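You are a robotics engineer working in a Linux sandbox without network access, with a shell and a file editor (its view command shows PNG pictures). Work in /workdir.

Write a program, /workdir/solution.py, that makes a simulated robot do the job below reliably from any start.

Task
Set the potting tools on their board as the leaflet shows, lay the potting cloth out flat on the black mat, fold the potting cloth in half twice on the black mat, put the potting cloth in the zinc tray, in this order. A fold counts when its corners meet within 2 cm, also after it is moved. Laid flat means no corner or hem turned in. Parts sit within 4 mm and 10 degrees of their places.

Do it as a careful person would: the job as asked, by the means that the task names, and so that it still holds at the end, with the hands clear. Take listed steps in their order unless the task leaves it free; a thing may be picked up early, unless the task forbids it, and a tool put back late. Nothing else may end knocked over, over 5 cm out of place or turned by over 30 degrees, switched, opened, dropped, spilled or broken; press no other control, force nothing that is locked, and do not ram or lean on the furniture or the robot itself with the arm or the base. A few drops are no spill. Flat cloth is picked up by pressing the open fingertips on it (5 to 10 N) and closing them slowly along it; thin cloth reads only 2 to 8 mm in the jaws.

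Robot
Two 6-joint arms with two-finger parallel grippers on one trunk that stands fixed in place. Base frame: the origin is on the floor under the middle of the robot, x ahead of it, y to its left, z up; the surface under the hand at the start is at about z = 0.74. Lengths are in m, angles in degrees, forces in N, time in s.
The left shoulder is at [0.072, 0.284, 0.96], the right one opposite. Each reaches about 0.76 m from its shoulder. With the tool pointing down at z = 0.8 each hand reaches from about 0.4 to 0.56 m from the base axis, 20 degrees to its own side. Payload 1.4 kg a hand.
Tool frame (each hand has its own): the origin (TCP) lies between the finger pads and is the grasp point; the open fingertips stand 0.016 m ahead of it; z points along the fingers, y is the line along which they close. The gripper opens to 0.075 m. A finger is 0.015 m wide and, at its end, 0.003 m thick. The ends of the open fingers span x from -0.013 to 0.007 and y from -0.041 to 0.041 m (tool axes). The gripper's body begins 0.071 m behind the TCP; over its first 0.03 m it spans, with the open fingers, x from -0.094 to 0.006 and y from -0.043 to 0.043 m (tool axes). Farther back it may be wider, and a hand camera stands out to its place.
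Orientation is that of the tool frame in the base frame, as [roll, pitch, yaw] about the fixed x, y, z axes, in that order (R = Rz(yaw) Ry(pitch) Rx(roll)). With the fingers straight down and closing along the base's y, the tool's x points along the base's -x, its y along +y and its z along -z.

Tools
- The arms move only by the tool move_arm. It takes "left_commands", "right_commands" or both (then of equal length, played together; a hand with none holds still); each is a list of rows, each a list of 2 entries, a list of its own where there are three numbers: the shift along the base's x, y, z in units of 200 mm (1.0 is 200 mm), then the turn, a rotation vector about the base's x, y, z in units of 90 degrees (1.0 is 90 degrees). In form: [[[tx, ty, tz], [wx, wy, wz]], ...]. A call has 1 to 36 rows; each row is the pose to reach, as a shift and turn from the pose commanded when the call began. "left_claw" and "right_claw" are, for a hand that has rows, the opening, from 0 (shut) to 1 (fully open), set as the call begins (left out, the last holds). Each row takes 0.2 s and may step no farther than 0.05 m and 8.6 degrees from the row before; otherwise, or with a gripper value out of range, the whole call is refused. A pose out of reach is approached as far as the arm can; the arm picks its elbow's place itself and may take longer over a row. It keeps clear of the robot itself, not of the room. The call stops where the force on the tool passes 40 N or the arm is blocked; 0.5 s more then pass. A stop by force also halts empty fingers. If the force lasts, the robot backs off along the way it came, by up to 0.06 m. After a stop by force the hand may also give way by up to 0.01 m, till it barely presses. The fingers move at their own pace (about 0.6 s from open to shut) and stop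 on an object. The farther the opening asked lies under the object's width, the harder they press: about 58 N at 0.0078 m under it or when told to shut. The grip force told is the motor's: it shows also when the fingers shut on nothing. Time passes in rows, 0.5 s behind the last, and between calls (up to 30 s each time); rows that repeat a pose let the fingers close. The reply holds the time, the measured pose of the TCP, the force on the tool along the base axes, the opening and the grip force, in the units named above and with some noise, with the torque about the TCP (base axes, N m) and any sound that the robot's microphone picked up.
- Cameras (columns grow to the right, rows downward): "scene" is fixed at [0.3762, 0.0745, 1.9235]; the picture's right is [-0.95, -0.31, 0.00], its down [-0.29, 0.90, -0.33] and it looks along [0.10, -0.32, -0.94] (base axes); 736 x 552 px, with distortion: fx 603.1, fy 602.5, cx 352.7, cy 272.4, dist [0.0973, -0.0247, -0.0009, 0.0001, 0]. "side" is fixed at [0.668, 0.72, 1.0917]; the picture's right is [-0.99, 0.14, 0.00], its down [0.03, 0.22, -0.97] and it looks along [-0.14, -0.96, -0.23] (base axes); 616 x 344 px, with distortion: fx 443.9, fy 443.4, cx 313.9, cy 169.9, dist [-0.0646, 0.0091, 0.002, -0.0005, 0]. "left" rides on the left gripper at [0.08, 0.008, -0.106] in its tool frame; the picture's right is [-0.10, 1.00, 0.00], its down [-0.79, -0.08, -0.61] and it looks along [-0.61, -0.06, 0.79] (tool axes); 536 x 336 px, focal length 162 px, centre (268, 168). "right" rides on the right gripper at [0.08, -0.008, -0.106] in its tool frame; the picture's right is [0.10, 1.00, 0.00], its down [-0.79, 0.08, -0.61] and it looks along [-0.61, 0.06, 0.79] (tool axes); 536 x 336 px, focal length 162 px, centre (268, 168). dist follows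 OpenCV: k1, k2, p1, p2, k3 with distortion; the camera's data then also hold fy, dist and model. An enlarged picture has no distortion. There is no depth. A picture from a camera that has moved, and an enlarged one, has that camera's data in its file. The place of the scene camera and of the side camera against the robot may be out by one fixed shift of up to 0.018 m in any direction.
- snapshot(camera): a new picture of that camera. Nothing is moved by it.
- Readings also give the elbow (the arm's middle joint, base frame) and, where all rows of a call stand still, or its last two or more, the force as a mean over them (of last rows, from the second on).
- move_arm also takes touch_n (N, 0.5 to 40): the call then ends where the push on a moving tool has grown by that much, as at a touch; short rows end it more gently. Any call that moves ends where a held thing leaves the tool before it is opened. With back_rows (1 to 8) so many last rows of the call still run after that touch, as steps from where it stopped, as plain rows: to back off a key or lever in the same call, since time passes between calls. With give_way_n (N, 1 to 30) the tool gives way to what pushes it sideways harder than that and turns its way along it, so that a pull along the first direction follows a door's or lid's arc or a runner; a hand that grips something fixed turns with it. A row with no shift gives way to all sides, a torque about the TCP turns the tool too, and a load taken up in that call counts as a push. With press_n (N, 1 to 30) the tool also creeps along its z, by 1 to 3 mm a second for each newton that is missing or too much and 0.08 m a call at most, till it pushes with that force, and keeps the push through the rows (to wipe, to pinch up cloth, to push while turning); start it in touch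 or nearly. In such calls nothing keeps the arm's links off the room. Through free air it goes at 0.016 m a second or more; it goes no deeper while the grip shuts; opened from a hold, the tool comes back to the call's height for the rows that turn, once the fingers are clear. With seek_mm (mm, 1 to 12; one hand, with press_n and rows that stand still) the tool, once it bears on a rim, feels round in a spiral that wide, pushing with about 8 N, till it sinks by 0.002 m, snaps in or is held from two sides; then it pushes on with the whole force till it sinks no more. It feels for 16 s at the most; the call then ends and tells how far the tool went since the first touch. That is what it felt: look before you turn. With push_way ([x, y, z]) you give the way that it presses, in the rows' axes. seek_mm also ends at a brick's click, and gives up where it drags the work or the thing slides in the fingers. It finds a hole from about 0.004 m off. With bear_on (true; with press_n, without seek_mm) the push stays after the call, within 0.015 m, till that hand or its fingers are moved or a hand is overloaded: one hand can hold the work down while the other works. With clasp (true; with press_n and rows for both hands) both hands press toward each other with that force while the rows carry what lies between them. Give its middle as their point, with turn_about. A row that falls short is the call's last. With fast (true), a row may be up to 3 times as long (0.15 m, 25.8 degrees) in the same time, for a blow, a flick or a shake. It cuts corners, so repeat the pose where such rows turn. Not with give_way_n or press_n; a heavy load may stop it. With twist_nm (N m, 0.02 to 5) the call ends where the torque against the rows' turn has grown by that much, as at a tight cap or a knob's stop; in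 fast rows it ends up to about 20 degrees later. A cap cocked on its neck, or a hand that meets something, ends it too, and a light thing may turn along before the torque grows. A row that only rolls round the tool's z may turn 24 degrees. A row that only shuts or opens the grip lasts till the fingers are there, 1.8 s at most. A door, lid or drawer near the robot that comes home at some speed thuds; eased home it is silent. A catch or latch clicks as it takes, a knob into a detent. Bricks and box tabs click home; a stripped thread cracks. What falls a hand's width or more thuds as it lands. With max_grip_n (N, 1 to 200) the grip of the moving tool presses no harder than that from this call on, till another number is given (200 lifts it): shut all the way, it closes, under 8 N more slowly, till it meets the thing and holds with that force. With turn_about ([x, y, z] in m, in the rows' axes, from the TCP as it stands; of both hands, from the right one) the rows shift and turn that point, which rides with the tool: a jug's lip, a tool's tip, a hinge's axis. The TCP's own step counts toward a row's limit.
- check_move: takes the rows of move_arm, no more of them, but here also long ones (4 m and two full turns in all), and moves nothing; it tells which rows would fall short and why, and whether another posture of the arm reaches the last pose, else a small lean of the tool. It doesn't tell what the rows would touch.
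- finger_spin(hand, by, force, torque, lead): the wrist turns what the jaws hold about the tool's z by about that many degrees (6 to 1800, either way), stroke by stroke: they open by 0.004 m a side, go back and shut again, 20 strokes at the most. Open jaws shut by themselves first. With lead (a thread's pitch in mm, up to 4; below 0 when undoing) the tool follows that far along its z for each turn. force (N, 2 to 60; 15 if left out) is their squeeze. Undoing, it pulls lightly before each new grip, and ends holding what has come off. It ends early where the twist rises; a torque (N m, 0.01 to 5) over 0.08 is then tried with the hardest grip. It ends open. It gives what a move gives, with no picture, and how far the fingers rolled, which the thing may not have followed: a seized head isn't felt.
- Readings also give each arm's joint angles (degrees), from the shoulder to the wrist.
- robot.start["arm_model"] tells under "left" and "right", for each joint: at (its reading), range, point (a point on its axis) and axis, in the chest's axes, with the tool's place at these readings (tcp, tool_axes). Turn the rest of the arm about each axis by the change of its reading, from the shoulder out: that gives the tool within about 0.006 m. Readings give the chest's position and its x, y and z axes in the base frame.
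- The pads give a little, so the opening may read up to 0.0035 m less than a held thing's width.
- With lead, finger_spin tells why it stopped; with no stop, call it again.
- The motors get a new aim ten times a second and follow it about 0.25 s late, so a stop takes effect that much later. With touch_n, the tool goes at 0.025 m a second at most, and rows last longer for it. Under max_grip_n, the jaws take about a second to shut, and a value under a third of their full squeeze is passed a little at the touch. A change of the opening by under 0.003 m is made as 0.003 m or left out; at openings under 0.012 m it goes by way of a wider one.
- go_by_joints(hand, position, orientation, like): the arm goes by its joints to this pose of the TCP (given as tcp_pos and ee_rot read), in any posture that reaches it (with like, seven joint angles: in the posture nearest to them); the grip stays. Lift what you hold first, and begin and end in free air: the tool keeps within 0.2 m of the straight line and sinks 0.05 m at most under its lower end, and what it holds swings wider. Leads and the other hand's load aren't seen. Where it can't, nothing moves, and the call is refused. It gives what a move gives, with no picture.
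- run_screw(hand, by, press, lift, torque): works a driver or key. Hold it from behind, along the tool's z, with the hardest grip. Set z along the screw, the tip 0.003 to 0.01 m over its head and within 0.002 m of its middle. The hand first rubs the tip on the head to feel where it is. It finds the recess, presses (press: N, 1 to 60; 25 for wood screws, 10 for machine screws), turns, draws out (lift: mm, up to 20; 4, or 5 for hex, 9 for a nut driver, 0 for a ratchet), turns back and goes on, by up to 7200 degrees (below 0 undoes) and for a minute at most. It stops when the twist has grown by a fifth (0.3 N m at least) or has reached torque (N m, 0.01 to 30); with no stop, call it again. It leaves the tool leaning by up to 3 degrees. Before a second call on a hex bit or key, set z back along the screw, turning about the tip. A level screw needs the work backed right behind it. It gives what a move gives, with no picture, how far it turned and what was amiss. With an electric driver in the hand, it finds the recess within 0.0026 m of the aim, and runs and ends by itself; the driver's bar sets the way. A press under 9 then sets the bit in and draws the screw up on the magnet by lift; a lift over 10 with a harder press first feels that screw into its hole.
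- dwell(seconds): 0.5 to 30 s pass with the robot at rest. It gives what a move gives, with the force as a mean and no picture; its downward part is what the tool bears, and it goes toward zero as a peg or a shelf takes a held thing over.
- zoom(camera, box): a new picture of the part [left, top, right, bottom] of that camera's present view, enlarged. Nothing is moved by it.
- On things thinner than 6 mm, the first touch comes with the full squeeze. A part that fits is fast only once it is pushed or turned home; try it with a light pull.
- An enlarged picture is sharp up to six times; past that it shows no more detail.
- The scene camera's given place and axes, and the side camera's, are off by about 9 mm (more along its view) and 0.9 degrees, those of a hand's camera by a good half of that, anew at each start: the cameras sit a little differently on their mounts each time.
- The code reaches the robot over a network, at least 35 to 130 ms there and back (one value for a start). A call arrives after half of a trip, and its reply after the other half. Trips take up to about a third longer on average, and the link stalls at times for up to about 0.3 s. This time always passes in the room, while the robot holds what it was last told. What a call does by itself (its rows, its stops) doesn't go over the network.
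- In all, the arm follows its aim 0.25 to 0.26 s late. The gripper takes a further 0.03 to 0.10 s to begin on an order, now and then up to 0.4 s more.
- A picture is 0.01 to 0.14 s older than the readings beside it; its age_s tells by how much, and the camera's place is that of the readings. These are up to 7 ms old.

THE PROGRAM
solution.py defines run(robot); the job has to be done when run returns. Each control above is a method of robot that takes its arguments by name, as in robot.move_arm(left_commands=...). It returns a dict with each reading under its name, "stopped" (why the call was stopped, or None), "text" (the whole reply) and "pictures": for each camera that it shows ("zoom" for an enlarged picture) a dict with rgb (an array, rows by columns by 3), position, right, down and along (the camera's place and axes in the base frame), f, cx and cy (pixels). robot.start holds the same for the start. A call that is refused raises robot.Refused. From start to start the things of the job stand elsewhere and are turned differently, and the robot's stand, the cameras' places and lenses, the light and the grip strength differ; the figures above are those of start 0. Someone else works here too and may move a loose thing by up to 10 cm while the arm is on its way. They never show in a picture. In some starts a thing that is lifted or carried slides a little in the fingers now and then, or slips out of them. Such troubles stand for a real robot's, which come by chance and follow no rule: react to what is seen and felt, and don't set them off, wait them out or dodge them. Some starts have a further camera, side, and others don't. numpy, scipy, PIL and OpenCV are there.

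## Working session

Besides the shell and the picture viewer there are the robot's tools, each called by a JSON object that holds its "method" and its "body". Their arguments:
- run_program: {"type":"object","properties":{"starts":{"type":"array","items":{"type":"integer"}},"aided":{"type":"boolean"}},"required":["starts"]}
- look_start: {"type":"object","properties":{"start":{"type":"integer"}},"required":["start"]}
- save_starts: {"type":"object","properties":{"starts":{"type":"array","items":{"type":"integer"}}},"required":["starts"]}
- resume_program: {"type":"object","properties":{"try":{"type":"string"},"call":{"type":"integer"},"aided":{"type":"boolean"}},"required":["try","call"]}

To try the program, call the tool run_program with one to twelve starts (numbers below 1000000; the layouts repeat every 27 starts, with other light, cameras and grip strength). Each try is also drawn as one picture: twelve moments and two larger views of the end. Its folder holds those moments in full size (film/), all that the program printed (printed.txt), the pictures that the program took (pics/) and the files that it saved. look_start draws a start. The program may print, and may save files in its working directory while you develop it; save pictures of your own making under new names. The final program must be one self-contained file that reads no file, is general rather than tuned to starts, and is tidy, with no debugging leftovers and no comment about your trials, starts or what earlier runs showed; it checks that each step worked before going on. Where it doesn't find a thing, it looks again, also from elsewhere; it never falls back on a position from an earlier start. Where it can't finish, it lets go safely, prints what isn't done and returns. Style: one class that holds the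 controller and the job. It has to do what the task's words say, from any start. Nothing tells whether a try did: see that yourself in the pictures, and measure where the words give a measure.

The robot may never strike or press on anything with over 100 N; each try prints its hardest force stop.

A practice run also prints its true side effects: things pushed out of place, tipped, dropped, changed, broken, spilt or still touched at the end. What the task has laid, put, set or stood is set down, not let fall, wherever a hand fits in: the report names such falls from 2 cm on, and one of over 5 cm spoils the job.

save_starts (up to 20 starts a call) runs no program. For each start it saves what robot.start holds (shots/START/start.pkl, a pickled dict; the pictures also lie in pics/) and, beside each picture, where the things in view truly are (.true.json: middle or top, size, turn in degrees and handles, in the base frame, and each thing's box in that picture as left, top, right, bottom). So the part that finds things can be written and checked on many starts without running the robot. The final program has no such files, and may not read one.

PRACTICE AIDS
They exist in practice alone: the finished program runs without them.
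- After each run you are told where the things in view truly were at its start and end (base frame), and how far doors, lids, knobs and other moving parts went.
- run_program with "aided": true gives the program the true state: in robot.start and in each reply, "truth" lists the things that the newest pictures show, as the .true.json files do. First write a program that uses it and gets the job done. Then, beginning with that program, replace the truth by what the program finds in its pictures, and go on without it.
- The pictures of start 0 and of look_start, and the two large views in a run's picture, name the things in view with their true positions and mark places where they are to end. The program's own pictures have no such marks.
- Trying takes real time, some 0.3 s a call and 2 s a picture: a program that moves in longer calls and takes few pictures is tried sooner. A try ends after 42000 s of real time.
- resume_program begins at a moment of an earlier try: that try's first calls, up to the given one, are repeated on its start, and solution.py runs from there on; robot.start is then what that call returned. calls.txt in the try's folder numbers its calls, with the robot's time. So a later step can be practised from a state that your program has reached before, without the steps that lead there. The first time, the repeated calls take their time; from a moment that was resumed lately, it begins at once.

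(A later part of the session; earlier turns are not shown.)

```bash
cd /workdir && cat > t172.py <<'EOF'
exec(open('t169.py').read().split("if __name__")[0])
COLOURS.update({'w purple':((0.06,0.9),(0.15,1.4),(3,9),.06),'w yellow':((-.12,.36),(-2.5,-.25),(3.6,9),.06),'w blue':((-1.4,-.06),(.1,1.1),(3,9),.06),'w red':((.3,2.2),(-.2,.2),(2.6,5.4),.1)})
ims=[]
for d in ('088_start115','089_start157','091_start187','092_start205','091_start173','087_start106','089_start152','092_start200'):
    r=prep('runs/'+d);z=load(r['zoom']);z.T=r['T'];cover(develop(z,r['G']),np.zeros(z.rgb.shape[:2]))
    pl=apply(r['tray'],box_grid((0,0),TRAY_HALF-.015,.004));print(d)
    for it in KIT[5:]:
        c=it.parts[0].colour
        v=NS(**{**vars(it),'parts':[NS(colour='w '+c,points=it.parts[0].points)]+it.parts[1:]})
        f=seek_item(z,v,pl,r['tray'])
        t=[sample(z.tones,project(z,apply(f.pose,box_grid((0,y),(.025,0),.005,h)))[None])[0].mean(0).round(2).tolist() for y,h in((-.0065,.0065),(0,.009),(.0065,.0065))]
        print('  ',c,'%.2f'%f.quality,np.array(t).ravel())
    u=project(z,r['tray'][None,:3,3])[0].astype(int);ims.append(cv2.resize(z.rgb,(490,367)))
save('tmp/m.png',np.vstack([np.hstack(ims[i:i+3]) for i in (0,3)]))
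EOF
python t172.py
```

```text
088_start115
   purple 0.80 [0.31 0.54 4.52 0.29 0.53 4.93 0.36 0.62 4.78]
   blue 0.65 [-0.26  0.39  4.68 -0.4   0.47  5.01 -0.45  0.49  4.96]
   yellow 0.79 [ 0.17 -0.88  5.21 -0.06 -0.4   5.56 -0.03 -0.59  5.54]
   red 0.88 [ 0.82 -0.03  4.29  0.8  -0.05  4.7   0.94 -0.06  4.56]
089_start157
   purple 0.82 [0.28 0.51 4.44 0.25 0.49 4.91 0.32 0.59 4.72]
   blue 0.63 [-0.25  0.32  4.69 -0.38  0.42  4.98 -0.44  0.45  4.95]
   yellow 0.78 [ 0.14 -0.85  5.12 -0.05 -0.25  5.4  -0.05 -0.52  5.4 ]
   red 0.83 [ 0.69 -0.03  4.32  0.64 -0.06  4.71  0.77 -0.07  4.58]
091_start187
   purple 0.79 [0.37 0.61 4.17 0.28 0.5  4.69 0.31 0.54 4.54]
   blue 0.67 [-0.48  0.48  4.32 -0.36  0.44  4.78 -0.47  0.49  4.68]
   yellow 0.59 [ 0.21 -1.32  4.95  0.18 -0.9   5.34  0.18 -1.02  5.29]
   red 0.74 [ 1.06 -0.07  3.84  0.84 -0.06  4.46  0.99 -0.08  4.25]
092_start205
   purple 0.67 [0.36 0.61 4.35 0.23 0.43 4.92 0.29 0.52 4.7 ]
   blue 0.53 [-0.52  0.5   4.45 -0.29  0.38  4.99 -0.43  0.46  4.8 ]
   yellow 0.68 [ 0.2  -1.3   5.1   0.15 -0.7   5.5   0.16 -0.8   5.44]
   red 0.60 [ 1.03 -0.07  4.01  0.7  -0.05  4.75  0.89 -0.07  4.43]
091_start173
   purple 0.72 [0.37 0.59 4.23 0.32 0.56 4.63 0.32 0.55 4.59]
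   blue 0.54 [-0.46  0.48  4.37 -0.43  0.46  4.8  -0.42  0.46  4.74]
   yellow 0.74 [ 0.21 -1.29  4.96  0.06 -0.73  5.34  0.04 -0.59  5.32]
   red 0.83 [ 1.02 -0.09  3.92  0.93 -0.1   4.39  0.93 -0.09  4.36]
087_start106
   purple 0.68 [0.37 0.64 4.25 0.26 0.5  4.88 0.32 0.6  4.7 ]
   blue 0.54 [-0.48  0.52  4.2  -0.35  0.47  4.76 -0.41  0.5   4.75]
   yellow 0.66 [ 0.2  -1.3   5.09  0.15 -0.78  5.55  0.14 -0.93  5.53]
   red 0.68 [ 1.08 -0.06  3.8   0.81 -0.03  4.54  0.93 -0.03  4.39]
089_start152
   purple 0.72 [0.34 0.55 4.2  0.28 0.48 4.74 0.27 0.47 4.75]
   blue 0.70 [-0.41  0.45  4.3  -0.37  0.43  4.83 -0.32  0.41  4.91]
   yellow 0.75 [ 0.23 -1.17  4.85  0.08 -0.65  5.38  0.03 -0.54  5.41]
   red 0.78 [ 0.96 -0.05  3.88  0.84 -0.06  4.51  0.78 -0.04  4.61]
092_start200
   purple 0.78 [0.37 0.61 4.28 0.35 0.57 4.63 0.32 0.54 4.59]
   blue 0.59 [-0.51  0.49  4.4  -0.44  0.45  4.79 -0.45  0.46  4.72]
   yellow 0.75 [ 0.22 -1.25  5.03  0.2  -1.06  5.35  0.17 -0.8   5.34]
   red 0.85 [ 1.05 -0.06  3.94  0.95 -0.08  4.41  0.95 -0.06  4.37]
```

View /workdir/tmp/m.png

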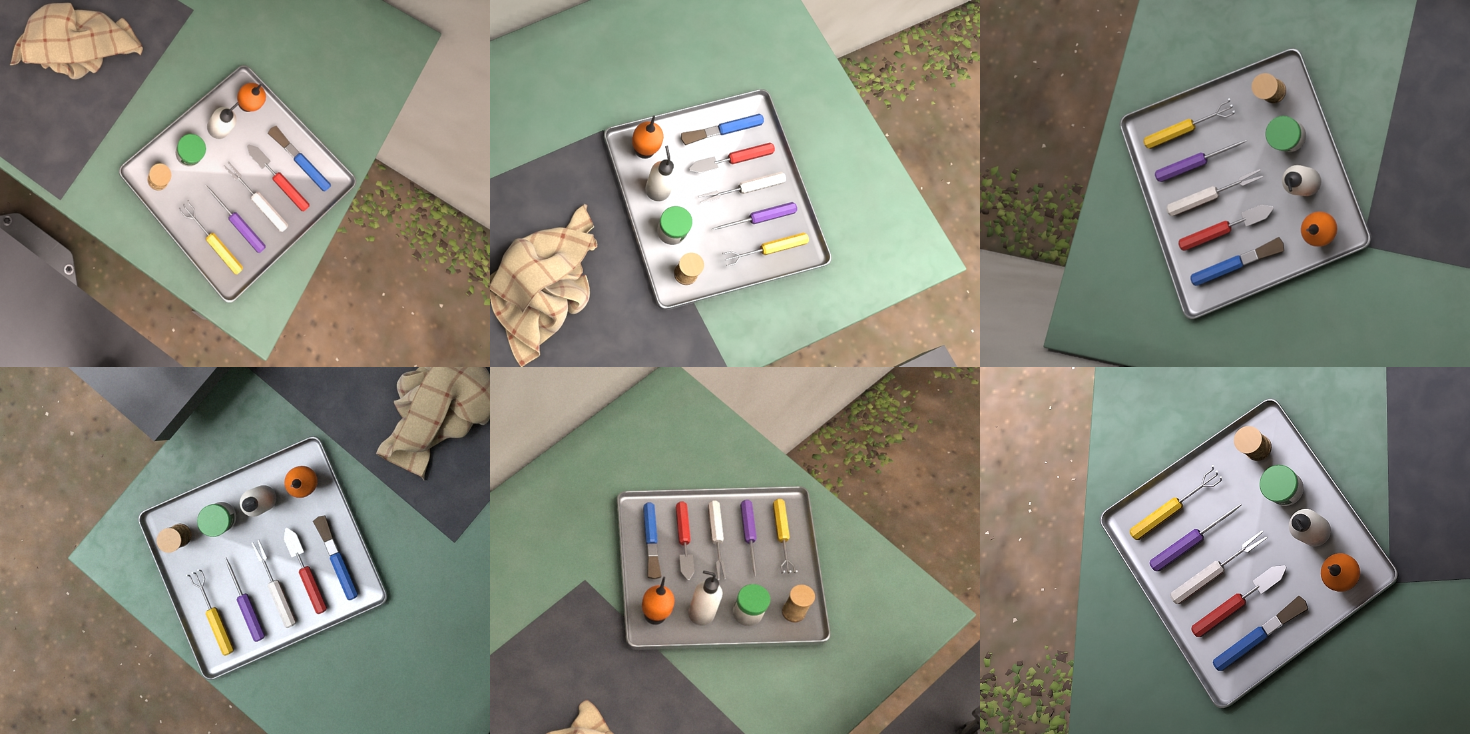

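```bash
cd /workdir && cat > tmp/e1.py <<'EOF'
from ed import *
sub('src/b_vision.py','''    "purple": ((0.22, 0.9), (0.42, 1.4), (3.0, 9.0), 0.15),
    "tan": ((0.11, 0.42), (-0.75, -0.24), (3.0, 9.0), 0.06),
    "black": ((-0.18, 0.25), (-0.25, 0.25), (0.0, 4.3), 0.1),
''','''    "purple": ((0.13, 0.9), (0.3, 1.4), (3.0, 9.0), 0.1),
    "tan": ((0.11, 0.42), (-0.75, -0.24), (3.0, 9.0), 0.06),
    "black": ((-0.18, 0.25), (-0.25, 0.25), (0.0, 4.3), 0.1),
    # Tan and yellow as they look in a glare.
    "cream": ((0.03, 0.42), (-0.42, -0.16), (5.2, 9.0), 0.05),
    "lemon": ((-0.14, 0.08), (-0.8, -0.2), (5.25, 9.0), 0.05),
''')
sub('src/f_items.py','''parts = [("pale" if tag == "white" else tag, lying(''','''parts = [({"white": "pale", "yellow": "yellow+lemon"}.get(tag, tag), lying(''')
sub('src/f_items.py','''        ("tan", lathed([(45, 19), (50, 19)])), ("tan", lathed([(5, 17.7), (45, 17.7)])), ("tan", lathed([(0, 19), (5, 19)]))],
        0.036, 0.036, 16),''','''        ("tan+cream", lathed([(45, 19), (50, 19)])), ("tan", lathed([(5, 17.7), (45, 17.7)])), ("tan", lathed([(0, 19), (5, 19)]))],
        0.036, 0.036, 16),''')
sub('src/f_items.py','''(other.colour or "-")[:5] == part.colour[:5])''','''(other.colour or "").split("+")[0] == part.colour.split("+")[0])''')
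sub('src/k_items.py','''0.55 if item.parts[0].colour == "tan" else 0.36''','''0.55 if "tan" in item.parts[0].colour else 0.36''')
EOF
PYTHONPATH=. python tmp/e1.py && sed -i "s/^COLOURS\['cream'\].*//; s/V\[1\] if it is SP else it/it/; s/seek_item(c,V\[1\]/seek_item(c,SP/" t171.py t169.py && OMP_NUM_THREADS=1 python t171.py > tmp/o171.txt; awk '{print}' tmp/o171.txt | grep "\*\|decoy 0.5"; python - <<'EOF'
import numpy as np
R=[[float(x.strip('*')) for x in l.split()[1:] if x!='decoy'] for l in open('/workdir/tmp/o171.txt') if 'Index' not in l]
R=np.array(R);print(R.min(0),R.mean(0).round(2),R.max(0))
EOF
```

```text
/085_start63 0.85  0.74  0.88  0.89  0.68  0.78  0.77  0.70  0.79  decoy 0.53
087_start106 1.00  0.80  0.74  0.79  0.73  0.66  0.54* 0.63  0.67  decoy 0.25
088_start115 0.55* 0.53* 0.84  0.89  0.72  0.75  0.64  0.61  0.77  decoy 0.42
088_start120 0.54* 0.72  0.93  0.82  0.69  0.85  0.71  0.84  0.80  decoy 0.13
089_start157 0.67  0.54* 0.75  0.86  0.67  0.71  0.62  0.53* 0.70  decoy 0.27
090_start124 0.87  0.76  0.70  0.87  0.73  0.61  0.67  0.55* 0.67  decoy 0.39
091_start173 0.81  0.66  0.95  0.86  0.76  0.58  0.54* 0.64  0.57  decoy 0.26
091_start187 0.93  0.73  0.75  0.81  0.81  0.78  0.67  0.56* 0.71  decoy 0.37
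092_start205 0.82  0.80  0.75  0.51* 0.75  0.69  0.53* 0.64  0.56* decoy 0.33
[0.54 0.53 0.7  0.51 0.66 0.58 0.53 0.53 0.56 0.13] [0.8  0.72 0.91 0.84 0.75 0.76 0.74 0.74 0.77 0.33] [1.01 0.86 1.02 0.94 0.87 0.9  0.87 0.88 0.89 0.53]
```

```bash
cd /workdir && cat > tmp/e2.py <<'EOF'
from ed import *
sub('src/k_items.py','''    def look_around(self, item):
        """Seeks an item that the scene camera does not show with the cameras of the hands."""
        for hand in self.lookouts():
            self.locate(item, {"found": set(self.poses)}, hand)
            if item.name in self.poses:
                break
        self.park()
''','''    def in_doubt(self, item):
        """Whether an item is not found, or seems to lie on the table though no hand has been at it."""
        return item.name not in self.poses or (item.name not in self.handled and self.floor_under(self.poses[item.name][:3, 3]) < TRAY_Z)

    def look_around(self, item):
        """Seeks an item that the scene camera does not show for sure with the cameras of the hands."""
        doubtful = None
        for hand in self.lookouts():
            doubtful = self.poses.pop(item.name, doubtful)
            self.locate(item, {"found": set(self.poses)}, hand)
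            if not self.in_doubt(item):
                break
        if doubtful is not None:
            self.poses.setdefault(item.name, doubtful)
        self.park()
''')
sub('src/k_items.py','''            if item.name not in self.poses and tries[item.name] % 3 == 0:''','''            if tries[item.name] % 3 == 0 and self.in_doubt(item):''')
EOF
PYTHONPATH=. python tmp/e2.py && cat mock.py | head -80; cat t144.py t163.py; cat fin.sh; grep -n PATIENCE src/*.py
```

```text
# kinematic stand-in for the robot: catches crashes and infeasible plans offline
exec(open('/workdir/dev.py').read())
import time
def log(*a):
    if VERB: print(*a)
VERB=True
def dev_hang(j): pass
def dev_end(j): pass
def TT(t,z=None):
    c=t.get('centre',t.get('top'));return flat_pose(c[0],c[1],c[2] if z is None else z,math.radians(t['yaw']))
def layout(i):
    t={}
    for k in (i%27+27,i%27):
        if k<40: t.update(truth(k))
    for f in glob.glob('/workdir/tmp/truth_%d.pkl'%(i%27)): t={**pickle.load(open(f,'rb')),**t}
    if 'kit tray' in t: t.setdefault('zinc tray',t['kit tray'])
    if i%27==10: t.setdefault('black mat',{'top':[.416,.19,.742],'yaw':-90})
    return t
class Mock:
    class Refused(Exception): pass
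    def __init__(s,i):
        s.start=start(i);s.cmd={h:read_pose(s.start,h) for h in HANDS};s.gap={h:.075 for h in HANDS};s.clock=0;s.tex=None;s.width=.002;s.maxspan=9;s.calls=0;s.stuck={};s.far=0
    def read(s):
        r={'stopped':None,'clock':s.clock,'text':''};P={h:s.stuck.get(h,s.cmd[h]).copy() for h in HANDS}
        d=apply(P['left'],FINGERTIP)-apply(P['right'],FINGERTIP)
        if max(s.gap.values())<.005 and norm(d)>s.maxspan and P['left'][2,3]>1:
            for h in HANDS: P[h][:3,3]-=SIDE[h]*unit(d)*(norm(d)-s.maxspan)*.25
        for h in HANDS:
            r[h+'_tcp_pos']=P[h][:3,3].tolist();r[h+'_ee_rot']=Rotation.from_matrix(P[h][:3,:3]).as_euler('xyz',degrees=True).tolist();r[h+'_finger_gap']=s.gap[h];r[h+'_ft_force']=[0,0,0];r[h+'_grip_force']=0;r[h+'_joint angles']=[0]*7
        return r
    def move_arm(s,**k):
        s.calls+=1
        for h in HANDS:
            rows=k.get(h+'_commands')
            if rows is None: continue
            assert 1<=len(rows)<=36;A=s.cmd[h];last=A;m=3 if k.get('fast') else 1
            for t,w in rows:
                T=pose(turn(np.array(w)*math.pi/2)@A[:3,:3],A[:3,3]+np.array(t)*.2);S=inverse(last)@T
                assert norm(S[:3,3])<=.05*m and norm(turn_of(S))<=math.radians(8.6)*m,('row too long',norm(S[:3,3]),norm(turn_of(S)));last=T
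                s.far+=solve_arm(h,T)[1]<-.05 and h not in s.stuck
            s.cmd[h]=last;n=len(rows)
            if 'press_n' in k and h not in s.stuck:
                s.stuck[h]=last;s.cmd[h]=shifted(last,(k['press_n']+3)*give(h,solve_arm(h,last)[0])[1])
            elif 'press_n' not in k: s.stuck.pop(h,0)
            if h+'_claw' in k: s.gap[h]=max(s.width,k[h+'_claw']*.075)
        s.clock+=.2*n+.6;return s.read()
    def go_by_joints(s,hand,position,orientation,like=None):
        s.cmd[hand]=pose(Rotation.from_euler('xyz',orientation,degrees=True).as_matrix(),position);s.stuck.pop(hand,0);s.clock+=1;return s.read()
    def check_move(s,**k): return {"text":""}
    def dwell(s,seconds): s.clock+=seconds;return s.read()
    def cam(s,name,box=None):
        p=dict(s.start['pictures'][name]);h,w=p['rgb'].shape[:2]
        if name in HANDS:
            T=s.cmd[name]@MOUNT[name];p.update(position=T[:3,3],right=T[:3,0],down=T[:3,1],along=T[:3,2])
        if box is not None:
            assert box[2]>box[0] and box[3]>box[1] and box[0]>=0 and box[1]>=0 and box[2]<=w and box[3]<=h,box
            k=min(736/(box[2]-box[0]),736/(box[3]-box[1]));w,h=int(k*(box[2]-box[0])),int(k*(box[3]-box[1]))
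            p.update(f=p['f']*k,fy=p.get('fy',p['f'])*k,cx=(p['cx']-box[0])*k,cy=(p['cy']-box[1])*k,dist=None)
        c=camera_of(p);P=on_plane(c,np.stack(np.meshgrid(np.arange(w),np.arange(h)),-1),MAT_Z)
        p['rgb']=sample(s.tex,(P[...,:2]-s.org)/.001);return p
    def snapshot(s,camera): return {'pictures':{camera:s.cam(camera)}}
    def zoom(s,camera,box): return {'pictures':{'zoom':s.cam(camera,box)}}
def mock_job(i):
    r=Mock(i);j=PottingJob(r);t=layout(i)
    j.band={h:np.zeros((2,6)) for h in HANDS};j.learn_friction=lambda *a:0;j.calibrated=True;j.scene_pose=j.scene.T;j.gains={k:np.ones(3) for k in j.gains}
    j.park()
    j.mat=TT(t['black mat'],MAT_Z);j.board=TT(t['tool board'],BOARD_Z);j.tray=TT(t['zinc tray'],TRAY_Z)
    return j,t
def board_talls(j):
    return {n:[solid(j.board@pose(p=[x,y,h/2-.01]),(0,0,h/2),r)] for n,x,y,r,h in (('blower',.041,.136,.025,.112),('bottle',-.043,.136,.021,.126),('spool',.041,.066,.019,.05),('tub',-.043,.066,.025,.047))}
def paint(j,rgb=None,mask=None,shift=(0,0),yaw=0):
    r=j.robot;r.org=j.mat[:2,3]-.6;G=lift_to(plan_points(j.mat[:2,3],.6),MAT_Z);tex=np.zeros(G.shape,np.uint8);tex[:]=TABLE_GREEN
    tex[(np.abs(apply(inverse(j.mat),G)[...,:2])<MAT_HALF).all(2)]=(75,73,75)
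    if rgb is not None:
        px=(apply(inverse(flat_pose(*(j.mat[:2,3]+shift),0,yaw)),G)[...,:2])/.001+len(rgb)/2
        m=sample(mask,px)>.5;tex[m]=sample(rgb,px)[m]
    r.tex=tex
def saved_cloth(f):
    rgb=np.array(Image.open(f).convert('RGB'))[::-1].copy();c=NS(rgb=rgb);develop(c,colour_gain(rgb))
    unk=np.zeros((600,600),bool);unk[:,:62]=1
# smoke test of the cloth stage on painted views
exec(open('t107.py').read().split("if __name__")[0]);VERB=True
import re
for n in set(re.findall(r'\b(dev_\w+)\(',''.join(open(f).read() for f in glob.glob('src/*.py')))): globals()[n]=lambda *a: None
def vl(f):
    d=pickle.load(open(f,'rb'));rgb=cv2.imdecode(d['rgb'],1);n=rgb.shape[0];unk=np.unpackbits(d['unk'])[:n*n].reshape(n,n)>0
    V=cloth_view(d['origin'],d['tones'].astype(np.float32),unk);c=NS(rgb=rgb);develop(c,G);return np.clip(c.image,0,255).astype(np.uint8),V.mask,V
d='runs/088_start111';G=pickle.load(open(sorted(glob.glob(d+'/ck_*'))[0],'rb'))['gains']['scene']
j=laid_out(3);j.track_furniture=lambda c:None
def show(f,at=None):
    rgb,m,V=vl(f);paint(j,rgb,m,(0,0) if at is None else at-j.mat[:2,3]-(V.middle-V.origin-len(rgb)/2000))
show(sorted(glob.glob(d+'/v_*smooth*'))[-1]);w=j.fold_once();print('fold1',w)
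show(sorted(glob.glob(d+'/v_*strip*'))[-1]);j.robot.width=.004;c=j.fold_again(np.array([0,-1.]));print('fold2',c)
P=sorted(glob.glob(d+'/v_*packet*'))[-1];show(P);j.robot.width=.005
def dev_laid(j): show(P,j.tray[:2,3])
print('stow',j.stow_cloth(c,.0115))
show(P);PATIENCE=j.reading["clock"]+250;print('redo',j.lay_flat())
show(P,j.tray[:2,3]);PATIENCE=j.reading["clock"]+250;print('redo tray',j.lay_flat())
show('runs/088_start108/v_013_smooth.pkl');PATIENCE=j.reading["clock"]+250;j.robot.width=.002;print('tucked',j.lay_flat())
exec(open('t130.py').read().split('\nif __name__')[0])
def dev_rises(*a): pass
def dev_place(j,p): print('place',p.way,len(p.plans['left']))
j=ready(13,0)
C=j.best_square(rect(j.mat[:2,3],direction(heading(j.mat[:,0])),HALF_SIDE,HALF_SIDE));v=synth(j,C)
j.corner_rise=lambda c,k:.012*(k==0);j.hover_for=lambda g:0;j.cloth_shift=lambda *a:np.zeros(2);j.passable=lambda *a:True
print(j.aim_fold(v,j.first_folds(v)).cost)
#!/bin/bash
cd /workdir; cat src/[a-z]_*.py | grep -v '# DEV$' > ${1:-solution.py}; python names.py ${1:-solution.py} x | grep -v "unused local"
src/e_cloth_vision.py:13:PATIENCE = 3300
src/p_cloth.py:517:        while self.reading["clock"] < PATIENCE:
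```

```bash
cd /workdir && sed -n 24,42p src/f_items.py; cat > t173.py <<'EOF'
exec(open('t169.py').read().split("if __name__")[0])
def darkness(cam,P):
    middle = project(cam, apply(P, np.linspace(SPOUT[:6].mean(0), SPOUT[6:].mean(0), 8)[3:] - BOTTLE_GRIP * UP))
    across = unit((middle[-1] - middle[0])[::-1] * [1, -1]) * 0.001 * cam.f[0] / norm(P[:3, 3] - cam.T[:3, 3])
    return np.log(sample(cam.image, middle + np.arange(-6, 7)[:, None, None] * across).mean(2) + 8)
def three(d):
    try: r=prep(d)
    except Exception as e: return None
    z=load(r['zoom']);z.T=r['T'];cover(develop(z,r['G']),np.zeros(z.rgb.shape[:2]))
    pl=apply(r['tray'],box_grid((0,0),TRAY_HALF-.015,.004))
    b=seek_item(z,KIT[1],pl,r['tray']);s=seek_item(z,KIT[8],pl,r['tray'])
    u=project(z,b.pose[None,:3,3]+[0,0,.04])[0].astype(int);im=cv2.getRectSubPix(z.rgb,(70,70),(float(u[0]),float(u[1])))
    return d[-12:],round(math.degrees(wrap(heading(b.pose[:,0])-heading(s.pose[:,0])))),b.pose,s.pose,im
if __name__=='__main__':
    ds=sorted(glob.glob('runs/08[5-9]_*')+glob.glob('runs/09*'))
    with Pool(2) as p: R=[r for r in p.map(three,ds) if r]
    print([(r[0][-3:],r[1]) for r in R]);pickle.dump(R,open('tmp/spouts.pkl','wb'))
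    ims=[]
    for r in R[:72]:
        im=cv2.resize(r[4],(126,126),interpolation=cv2.INTER_CUBIC);cv2.putText(im,'%s %d'%(r[0][-3:],r[1]),(2,12),0,.4,(255,0,0));ims.append(im)
    save('tmp/m.png',np.vstack([np.hstack(ims[i:i+12]) for i in range(0,72,12)]))
EOF
OMP_NUM_THREADS=1 python t173.py; grep -n "bottle" runs/092_start202/dev.txt | head -30;  grep -n "bottle" runs/092_start203/dev.txt | head -20
```

```text
def stands(T):
    return T[2, 2] > 0.5


def spout_turned(cam, T):
    """A bottle's pose turned half round if its spout shows better, as a dark line, on the other side."""
    def darkness(P):
        middle = project(cam, apply(P, np.linspace(SPOUT[:6].mean(0), SPOUT[6:].mean(0), 8)[3:] - BOTTLE_GRIP * UP))
        across = unit((middle[-1] - middle[0])[::-1] * [1, -1]) * 0.001 * cam.f[0] / norm(P[:3, 3] - cam.T[:3, 3])
        tones = np.log(sample(cam.image, middle + np.arange(-6, 7)[:, None, None] * across).mean(2) + 8)
        line, sides = tones[4:9].min(0), np.minimum(tones[:3].max(0), tones[-3:].max(0))
        return (np.clip(sides - line, 0, 0.8) - 0.5 * line).mean()

    return max(T, slid(T, [0, 0, math.pi]), key=darkness)


def head_turned(cam, T):
    """A tool's pose turned end for end if its shaft shows at the other end of the handle."""
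[('t60', -91), ('t63', -91), ('t66', -89), ('t79', -91), ('t58', -90), ('t62', -90), ('t68', -89), ('t87', -89), ('100', -90), ('106', -92), ('114', -91), ('t58', -90), ('t62', -90), ('t81', -91), ('t94', -89), ('t98', -90), ('108', -90), ('109', 91), ('110', -89), ('111', -88), ('112', -89), ('113', -91), ('115', -89), ('117', -88), ('118', -90), ('119', -92), ('120', -90), ('122', -89), ('135', -90), ('139', -89), ('141', -90), ('143', -90), ('150', 90), ('152', -89), ('155', -90), ('157', -90), ('160', -89), ('162', -90), ('168', -91), ('121', -91), ('124', -90), ('126', -90), ('127', 90), ('129', -92), ('131', -90), ('132', -90), ('134', -90), ('136', -90), ('142', -91), ('t33', -91), ('145', -90), ('171', -89), ('173', -90), ('174', -90), ('176', -89), ('177', 91), ('179', -90), ('182', -89), ('184', -89), ('187', -91), ('191', -91), ('193', -90), ('200', -90), ('201', -89), ('202', 90), ('203', -89), ('204', -90), ('205', -89), ('206', -90), ('207', -91), ('208', -89), ('209', -90), ('210', -90), ('211', -89)]
5:   seek squeeze bottle 0.70 True 
31:MOVE squeeze bottle right relay cost 3.8 lean -0 h 0.868 to [ 0.26 -0.  ] t 178 
36:MOVE squeeze bottle left seat cost 0.9 lean 12 h 0.867 to [0.49 0.55] t 208 
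44:===== squeeze bottle True 
4:   seek squeeze bottle 0.77 True 
35:MOVE squeeze bottle right relay cost 2.8 lean 12 h 0.867 to [ 0.34 -0.02] t 194 
41:MOVE squeeze bottle left seat cost 0.4 lean -0 h 0.868 to [0.47 0.48] t 221 
49:===== squeeze bottle False 
51:   stay squeeze bottle 0.32 [-10.   6.  -0.] -180 
52:   seek squeeze bottle 0.69 False 
54:MOVE squeeze bottle right relay cost 3.3 lean -56 h 0.841 to [0.4 0.1] t 256 
59:===== squeeze bottle False 
61:   stay squeeze bottle 0.71 [-12.   2.   0.] 0 
62:   seek squeeze bottle 0.71 True 
63:MOVE squeeze bottle left seat cost 0.5 lean 12 h 0.867 to [0.47 0.48] t 296 
71:===== squeeze bottle True 
```

View /workdir/tmp/m.png

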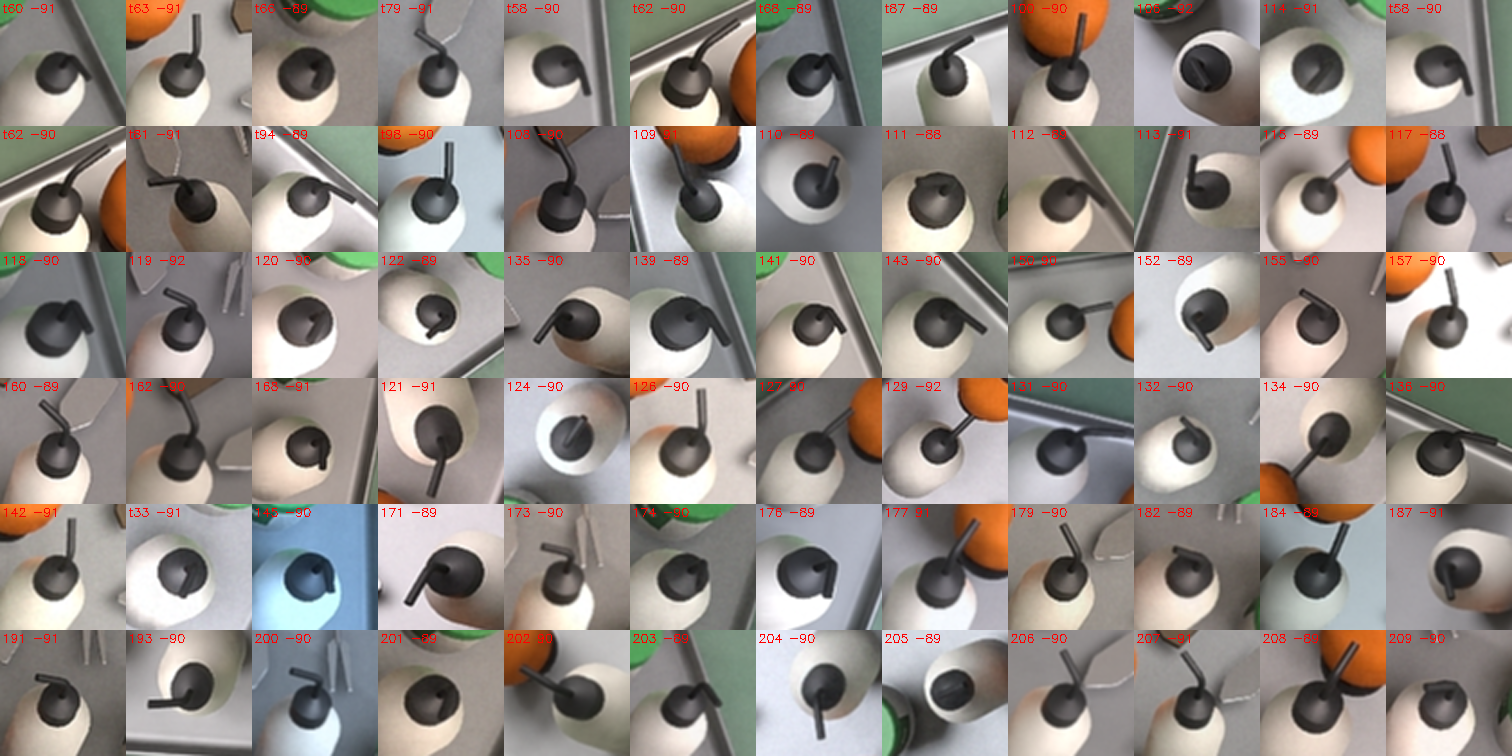

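```bash
cd /workdir && cat > t174.py <<'EOF'
exec(open('t169.py').read().split("if __name__")[0])
R=pickle.load(open('tmp/spouts.pkl','rb'));out=[]
def spout(cam,P): return project(cam, apply(P, np.linspace(SPOUT[:6].mean(0), SPOUT[6:].mean(0), 8)[3:] - BOTTLE_GRIP * UP))
def feats(cam,P):
    middle=spout(cam,P)
    across = unit((middle[-1] - middle[0])[::-1] * [1, -1]) * 0.001 * cam.f[0] / norm(P[:3, 3] - cam.T[:3, 3])
    tones = np.log(sample(cam.image, middle + np.arange(-6, 7)[:, None, None] * across).max(2) + 8)
    line, sides = tones[4:9].min(0), np.minimum(tones[:3].max(0), tones[-3:].max(0))
    cap=project(cam,apply(P,np.array([[0,0,.088-BOTTLE_GRIP]])))[0]
    return np.clip(sides - line, 0, 0.8).mean(),line.mean(),norm(middle[-1]-cap)/norm(across),norm(middle[-1]-middle[0])/norm(across)
for n,a,b,s,_ in R:
    d=glob.glob('runs/*'+n.split('/')[-1])[0];r=prep(d);z=load(r['zoom']);z.T=r['T'];develop(z,r['G'])
    T=b if a<0 else slid(b,[0,0,math.pi])
    out.append((n,feats(z,T),feats(z,slid(T,[0,0,math.pi]))))
for n,t,f in sorted(out,key=lambda o:o[1][2]-o[2][2]): print(n[-3:],np.round(t,2),np.round(f,2))
EOF
python t174.py
```

```text
t66 [0.48 4.05 7.91 8.59] [ 0.07  5.04 34.48 12.75]
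174 [ 0.52  4.05 10.81  8.9 ] [ 0.02  4.92 36.33 13.22]
201 [ 0.67  4.01 10.77  9.2 ] [ 0.02  5.15 33.76 12.87]
120 [ 0.45  4.22 10.21  9.26] [ 0.03  5.14 33.13 12.82]
111 [ 0.3   4.01 12.19  9.31] [ 0.    4.66 34.12 12.97]
205 [ 0.03  3.97 10.32  9.8 ] [ 0.04  4.14 31.56 12.96]
209 [ 0.04  4.25 14.21  9.63] [ 0.    4.7  34.29 13.08]
176 [ 0.55  4.17 16.04  9.85] [ 0.    5.15 34.97 13.16]
118 [ 0.33  4.12 16.28  9.05] [ 0.01  5.   35.1  12.5 ]
145 [ 0.59  4.19 13.53  9.33] [ 0.01  5.07 32.29 12.39]
106 [ 0.07  3.87 11.56  9.58] [ 0.03  4.37 29.82 12.28]
t68 [ 0.44  3.89 19.24  9.65] [ 0.03  4.48 36.39 12.95]
114 [ 0.38  4.19 12.53 10.1 ] [ 0.    5.02 29.55 12.53]
t33 [ 0.31  4.2  13.29 10.1 ] [ 0.    5.04 29.42 12.44]
203 [ 0.31  4.03 21.99  9.8 ] [ 0.    4.61 37.87 13.03]
182 [ 0.22  4.1  16.07 10.15] [ 0.    4.67 31.64 12.78]
168 [ 0.62  4.09 15.77 10.15] [ 0.    5.17 30.8  12.51]
141 [ 0.59  4.1  17.75  9.86] [ 0.    5.17 30.49 12.02]
124 [ 0.15  4.26 14.86 10.52] [ 0.    4.94 27.42 12.43]
t60 [ 0.46  4.05 18.73  9.97] [ 0.    4.85 30.77 12.06]
122 [ 0.59  4.24 17.84 10.8 ] [ 0.    5.15 28.82 12.53]
200 [ 0.62  4.28 23.96 10.59] [ 0.03  4.79 34.62 12.75]
173 [ 0.54  4.35 24.48 10.6 ] [ 0.01  4.88 35.07 12.78]
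191 [ 0.47  4.13 20.63 10.52] [ 0.    4.83 30.75 12.36]
132 [ 0.31  4.28 20.5  11.67] [ 0.01  4.81 28.94 13.15]
187 [ 0.23  4.13 18.31 10.65] [ 0.    5.11 26.23 11.85]
119 [ 0.62  4.31 24.73 11.06] [ 0.02  4.69 31.18 12.33]
113 [ 0.62  4.09 22.99 11.8 ] [ 0.    4.95 29.04 12.95]
110 [ 0.3   4.24 19.55 11.28] [ 0.01  5.08 25.28 12.25]
155 [ 0.46  4.29 21.57 11.1 ] [ 0.01  4.9  27.27 12.14]
112 [ 0.48  4.13 23.82 11.13] [ 0.14  4.51 29.18 12.04]
139 [ 0.41  4.11 24.21 11.41] [ 0.    4.78 29.5  12.27]
t58 [ 0.64  4.19 24.29 11.65] [ 0.    5.06 28.58 12.31]
t58 [ 0.64  4.19 24.29 11.65] [ 0.    5.06 28.57 12.31]
152 [ 0.5   4.32 22.26 11.42] [ 0.01  5.32 26.11 12.03]
210 [ 0.3   4.22 20.08 11.15] [ 0.01  5.44 23.22 11.6 ]
143 [ 0.56  4.15 23.49 11.54] [ 0.    4.9  25.25 11.73]
171 [ 0.72  4.22 26.84 12.24] [ 0.01  5.46 25.22 11.86]
135 [ 0.71  4.18 26.96 12.08] [ 0.01  5.07 24.44 11.57]
t87 [ 0.52  4.16 27.69 11.85] [ 0.    5.   24.44 11.27]
t79 [ 0.43  4.31 28.79 11.53] [ 0.01  4.98 24.94 10.83]
t94 [ 0.47  4.3  28.78 12.59] [ 0.    5.09 24.69 11.74]
160 [ 0.53  4.27 31.24 12.01] [ 0.02  4.92 25.68 10.97]
t81 [ 0.69  4.01 32.   12.61] [ 0.01  5.16 26.17 11.45]
193 [ 0.69  4.21 27.95 12.49] [ 0.    4.74 20.82 11.31]
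206 [ 0.41  4.57 32.73 12.46] [ 0.03  4.99 24.95 10.99]
136 [ 0.6   4.17 32.63 12.96] [ 0.07  4.68 24.44 11.33]
179 [ 0.67  4.32 31.82 12.33] [ 0.    5.   22.09 10.55]
207 [ 0.59  4.56 33.88 12.15] [ 0.    4.87 21.34  9.7 ]
204 [ 0.67  4.58 29.76 13.09] [ 0.03  4.98 16.53 10.96]
162 [ 0.45  4.26 36.94 12.71] [ 0.    4.79 22.72  9.79]
108 [ 0.58  3.98 37.58 12.76] [ 0.    4.84 22.67  9.64]
131 [ 0.68  4.23 36.1  13.56] [ 0.34  4.57 19.79 10.48]
126 [ 0.65  4.56 33.19 12.52] [ 0.11  4.68 16.42  9.58]
121 [ 0.68  4.16 32.76 13.55] [ 0.07  4.24 14.61 10.62]
t98 [ 0.64  4.38 33.06 12.34] [ 0.49  4.25 12.48  8.92]
117 [ 0.65  4.54 35.24 12.18] [ 0.16  4.38 13.96  8.17]
142 [ 0.65  4.47 35.73 12.83] [ 0.33  4.39 13.46  8.85]
129 [ 0.66  4.48 31.16 12.42] [0.   4.66 8.59 9.14]
157 [ 0.65  4.67 34.61 12.59] [ 0.4   4.38 11.86  8.67]
184 [ 0.64  4.5  32.04 12.48] [0.08 4.39 9.17 9.01]
211 [ 0.55  4.53 32.73 12.38] [0.4  4.31 9.83 8.74]
t63 [ 0.64  4.41 36.76 12.74] [ 0.26  4.29 13.51  8.41]
115 [ 0.46  4.67 31.54 12.32] [0.07 4.31 8.24 8.9 ]
150 [ 0.49  4.58 35.02 13.36] [ 0.53  4.04 11.24  9.48]
t62 [ 0.43  4.31 40.46 13.2 ] [ 0.11  4.59 15.77  8.02]
t62 [ 0.43  4.31 40.48 13.2 ] [ 0.1   4.59 15.75  8.01]
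127 [ 0.26  4.6  34.5  12.5 ] [0.41 4.09 8.49 8.25]
134 [ 0.63  4.17 36.65 14.65] [ 0.    4.01  9.86 10.58]
202 [ 0.27  4.2  36.12 13.48] [0.06 3.81 6.06 8.96]
177 [ 0.3   4.52 35.62 12.42] [0.32 3.89 4.69 7.48]
109 [ 0.6   4.14 39.87 13.98] [0.63 3.74 7.36 8.52]
100 [ 0.67  4.7  38.31 12.64] [0.09 3.97 4.96 6.77]
208 [ 0.56  4.56 36.28 12.71] [0.08 3.97 2.1  7.6 ]
```

```bash
cd /workdir && cat > tmp/e3.py <<'EOF'
from ed import *
s=open('src/f_items.py').read()
a=s.index('def spout_turned');b=s.index('def head_turned')
s=s[:a]+'''def spout_turned(cam, T):
    """A bottle's pose or the opposite one, by whether its spout shows as a dark line on the side that stands clear of the cap."""
    def spout(P):
        return project(cam, apply(P, np.linspace(SPOUT[:6].mean(0), SPOUT[6:].mean(0), 8)[3:] - BOTTLE_GRIP * UP))

    cap = project(cam, apply(T, [(0.088 - BOTTLE_GRIP) * UP]))[0]
    other, clear = sorted((T, slid(T, [0, 0, math.pi])), key=lambda P: norm(spout(P)[-1] - cap))
    middle = spout(clear)
    across = unit((middle[-1] - middle[0])[::-1] * [1, -1]) * 0.001 * cam.f[0] / norm(T[:3, 3] - cam.T[:3, 3])
    tones = np.log(sample(cam.image, middle + np.arange(-6, 7)[:, None, None] * across).max(2) + 8)
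    line, sides = tones[4:9].min(0), np.minimum(tones[:3].max(0), tones[-3:].max(0))
    return clear if np.clip(sides - line, 0, 0.8).mean() > 0.19 else other


'''+s[b:]
open('src/f_items.py','w').write(s)
sub('src/e_cloth_vision.py','PATIENCE = 3300','PATIENCE = 4800')
EOF
PYTHONPATH=. python tmp/e3.py; sed -n 10,14p src/e_cloth_vision.py; grep -n "^def apply" -A4 src/a_geom.py; OMP_NUM_THREADS=1 python t173.py
cat > t175.py <<'EOF'
# hand-camera regression: old colours against new
exec(open('dev.py').read())
def pl(f):
    d=pickle.load(open(f,'rb'));c=d['cam'];c['rgb']=cv2.imdecode(c['rgb'],1);h,w=c['rgb'].shape[:2];c['covered']=np.unpackbits(c['covered'])[:h*w].reshape(h,w)
    return d,c
NEW=dict(COLOURS);OLD={**NEW,'purple':((0.22, 0.9), (0.42, 1.4), (3.0, 9.0), 0.15),'cream':NEW['tan'],'lemon':NEW['yellow']}
res={}
for f in sorted(glob.glob('runs/0[34]*/p_*sits*')+glob.glob('runs/0[34]*/p_*look*')+glob.glob('runs/0[34]*/p_*held*')):
    try: d,c=pl(f)
    except Exception: continue
    if d['item'] not in('twine spool','purple dibber','yellow rake') or len(res.get((d['item'],d['kind']),[]))>=12: continue
    it=next(i for i in KIT if i.name==d['item']);h=min(HANDS,key=lambda h:norm(d['tools'][h][:3,3]-c['T'][:3,3]));o=[]
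    for C in (OLD,NEW):
        COLOURS.update(C);cam=cam_from(c,d['gains'][h])
        if d['kind']=='held': develop(cam,d['gains'][h])
        o.append(spot_item(cam,it,d['P'],[.004,.004,.002 if it.upright else .03,.004,.004,.0015]))
    res.setdefault((d['item'],d['kind']),[]).append((o[0].quality,o[1].quality,norm((o[0].pose-o[1].pose)[:3,3])*1e3))
for k,v in res.items(): v=np.array(v);print(k,len(v),v[:,:2].mean(0).round(2),'worst change %.2f'%(v[:,1]-v[:,0]).min(),'shift max %.1f'%v[:,2].max())
EOF
python t175.py
```

```text
OPEN_INSET, RIDGE_INSET, RIDGE_GAP = 0.022, 0.082, 0.036
FLAT_FLAW = 0.007
# The time on the clock after which the cloth is not spread anew.
PATIENCE = 4800
# What a pinch is worth at so much from a corner. It leaves a lasting crease, which curls a corner that is too near.
68:def apply(T, points):
69-    return np.asarray(points, float) @ T[:3, :3].T + T[:3, 3]
70-
71-
72-def shifted(T, by):
[('t60', -91), ('t63', -91), ('t66', -89), ('t79', -91), ('t58', -90), ('t62', -90), ('t68', -89), ('t87', -89), ('100', -90), ('106', -92), ('114', -91), ('t58', -90), ('t62', -90), ('t81', -91), ('t94', -89), ('t98', -90), ('108', -90), ('109', -89), ('110', -89), ('111', -88), ('112', -89), ('113', -91), ('115', -89), ('117', -88), ('118', -90), ('119', -92), ('120', -90), ('122', -89), ('135', -90), ('139', -89), ('141', -90), ('143', -90), ('150', -90), ('152', -89), ('155', -90), ('157', -90), ('160', -89), ('162', -90), ('168', -91), ('121', -91), ('124', -90), ('126', -90), ('127', -90), ('129', -92), ('131', -90), ('132', -90), ('134', -90), ('136', -90), ('142', -91), ('t33', -91), ('145', -90), ('171', -89), ('173', -90), ('174', -90), ('176', -89), ('177', -89), ('179', -90), ('182', -89), ('184', -89), ('187', -91), ('191', -91), ('193', -90),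 ('200', -90), ('201', -89), ('202', -90), ('203', -89), ('204', -90), ('205', -89), ('206', -90), ('207', -91), ('208', -89), ('209', -90), ('210', -90), ('211', -89)]
('twine spool', 'look') 12 [0.93 0.93] worst change 0.00 shift max 0.0
('twine spool', 'held') 12 [0.79 0.79] worst change -0.03 shift max 0.1
('twine spool', 'sits') 12 [0.77 0.77] worst change -0.00 shift max 0.0
('purple dibber', 'look') 12 [0.85 0.88] worst change 0.01 shift max 1.1
('purple dibber', 'held') 12 [0.75 0.81] worst change -0.04 shift max 0.9
('purple dibber', 'sits') 12 [0.89 0.92] worst change 0.01 shift max 0.3
('yellow rake', 'look') 12 [0.89 0.89] worst change -0.00 shift max 0.0
('yellow rake', 'held') 12 [0.88 0.89] worst change -0.00 shift max 0.1
('yellow rake', 'sits') 12 [0.94 0.94] worst change 0.00 shift max 0.0
```

```bash
cd /workdir && cat > t176.py <<'EOF'
exec(open('t169.py').read().split("if __name__")[0])
def four(d):
    try: r=prep(d)
    except Exception as e: return 0,0
    c=load(r['scene']);cover(develop(c,r['G']),np.zeros(c.rgb.shape[:2]))
    j=PottingJob.__new__(PottingJob);j.tray=None;j.survey(c,0.3)
    return norm((j.board-r['board'])[:3,3])*1e3,norm((j.mat-r['mat'])[:3,3])*1e3
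if __name__=='__main__':
    with Pool(2) as p: R=np.array(p.map(four,sorted(glob.glob('runs/09*'))))
    print(R.max(0),R.mean(0))
EOF
OMP_NUM_THREADS=1 python t176.py
cat > t177.py <<'EOF'
exec(open('mock.py').read());VERB=False
import re
for n in set(re.findall(r'\b(dev_\w+)\(',''.join(open(f).read() for f in glob.glob('src/*.py')))): globals()[n]=lambda *a: None
j,t=mock_job(3);paint(j);it=KIT[2];j.poses[it.name]=flat_pose(*j.mat[:2,3],MAT_Z+it.rest,0)
print(j.in_doubt(it));j.look_around(it);print(j.poses,j.reading['clock'])
j.poses[it.name]=shifted(j.tray,it.rest*UP);print(j.in_doubt(it))
EOF
python t177.py; (python t144.py 2>&1 | grep "^fold\|^stow\|^redo\|^tucked\|Error\|Traceback") & (python t163.py | tail -1); wait; ./fin.sh; wc solution.py; grep -n "DEV\|log(\|dev_" solution.py | grep -v "np.log\|math.log" | head; python -c "import ast;t=ast.parse(open('solution.py').read());print([n.name for n in t.body if isinstance(n,ast.ClassDef)])"; head -30 solution.py; tail -12 solution.py
```

```text
[1.3344 1.144 ] [0.3262 0.2942]
True
{'twine spool': array([[1.   , 0.   , 0.   , 0.386],
       [0.   , 1.   , 0.   , 0.15 ],
       [0.   , 0.   , 1.   , 0.778],
       [0.   , 0.   , 0.   , 1.   ]])} 45.4
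False
1.830840651708617
fold1 [-0.9999 -0.0102]
fold2 (array([-0.1229, -0.9924]), array([-0.993 ,  0.1182]))
stow True
redo None
redo tray None
tucked None
unknown self: set() unused methods: {'perform', '__init__'}
unused globals {'side', 'nominal_mount', 'run'}
  3420  25506 203876 solution.py
204:# Ranges of log(red / green), log(blue / green) and log(green), with the softness of the first two.
['PottingJob']
"""Potting kit: set the tools on their board, spread the cloth, fold it twice, put it in the tray."""
import functools
import itertools
import math
import re
from types import SimpleNamespace as NS

import cv2
import numpy as np
from scipy import interpolate, ndimage, optimize
from scipy.spatial import cKDTree
from scipy.spatial.transform import Rotation

HANDS = ("left", "right")
SIDE = {"left": 1.0, "right": -1.0}
OTHER = {"left": "right", "right": "left"}
UP = np.array([0.0, 0.0, 1.0])


# ---------------------------------------------------------------- geometry

def unit(v):
    v = np.asarray(v, float)
    return v / (np.linalg.norm(v) + 1e-12)


def norm(v):
    return float(np.linalg.norm(v))


        steps = {"finding mat, board and tray": self.take_bearings, "setting the tools on their board": self.fill_board,
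                 "laying out and folding the cloth and putting it in the tray": self.put_cloth_away}
        undone = list(itertools.dropwhile(lambda name: self.attempt(steps[name]), steps))
        if self.homes and not self.attempt(self.return_furniture):
            undone.append("putting board and tray back in their places")
        self.attempt(self.leave_off)
        return undone


def run(robot):
    undone = PottingJob(robot).perform()
    print("Not done: " + "; ".join(undone) if undone else "The job is done.")
```

```bash
cd /workdir && python - <<'EOF'
import dis,builtins,types
src=open('solution.py').read();code=compile(src,'solution.py','exec');g={};exec(code,g)
def walk(c):
    for i in dis.get_instructions(c):
        if i.opname=='LOAD_GLOBAL' and i.argval not in g and not hasattr(builtins,i.argval): print('undefined',i.argval,c.co_name)
    for k in c.co_consts:
        if isinstance(k,types.CodeType): walk(k)
walk(code);print('checked')
EOF
grep -n "open(\|truth\|pickle\|start [0-9]\|trial \|earlier run" solution.py | head; grep -n "^ *#" solution.py | grep -v -- "-----" | cut -c1-170; cp -r src tmp/src_093; cp solution.py tmp/solution_093.py; df -h /workdir | tail -1
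```

```text
checked
204:# Ranges of log(red / green), log(blue / green) and log(green), with the softness of the first two.
221:    # Tan and yellow as they look in a glare.
470:# Sections of a finger: height along the tool's z, x of its back edge, and thickness.
483:# Spreads of an arm's errors: joint zeros, backlash, sag of joints 2 to 5, its foot, and its camera's turn and shift.
507:# The corners of the open fingertips that a hand's camera sees farthest out.
638:# Tool axes for an arm that points along x: every roll, with leans outward and to either side.
685:# The time on the clock after which the cloth is not spread anew.
687:# What a pinch is worth at so much from a corner. It leaves a lasting crease, which curls a corner that is too near.
692:# What the jaws read at the least on a ridge of one layer of cloth and of two; more than the last is a crumpled wad.
694:# How the fingertips land outspread cloth: how far from their last place and how high they are, how far each hand pulls outward, and
695:# how far the fingers are tilted ahead. Only when the cloth is taut does the hem in front of the hands come to lie forward.
698:# How the fingertips lay down cloth that hangs from a crease: how far from their last place and how high they are, how far the fingers
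699:# are tilted toward the trailing cloth, and how the crease slants. A long drag draws out a curled corner that would else land turned under.
700:# Four layers fan out as they hang; a slanted drag gathers them.
1058:# The number after each name is its step on the leaflet.
1268:# How far out and up a carried item may leave its direct, low way.
/dev/vda        252G   29G   53G  36% /
```

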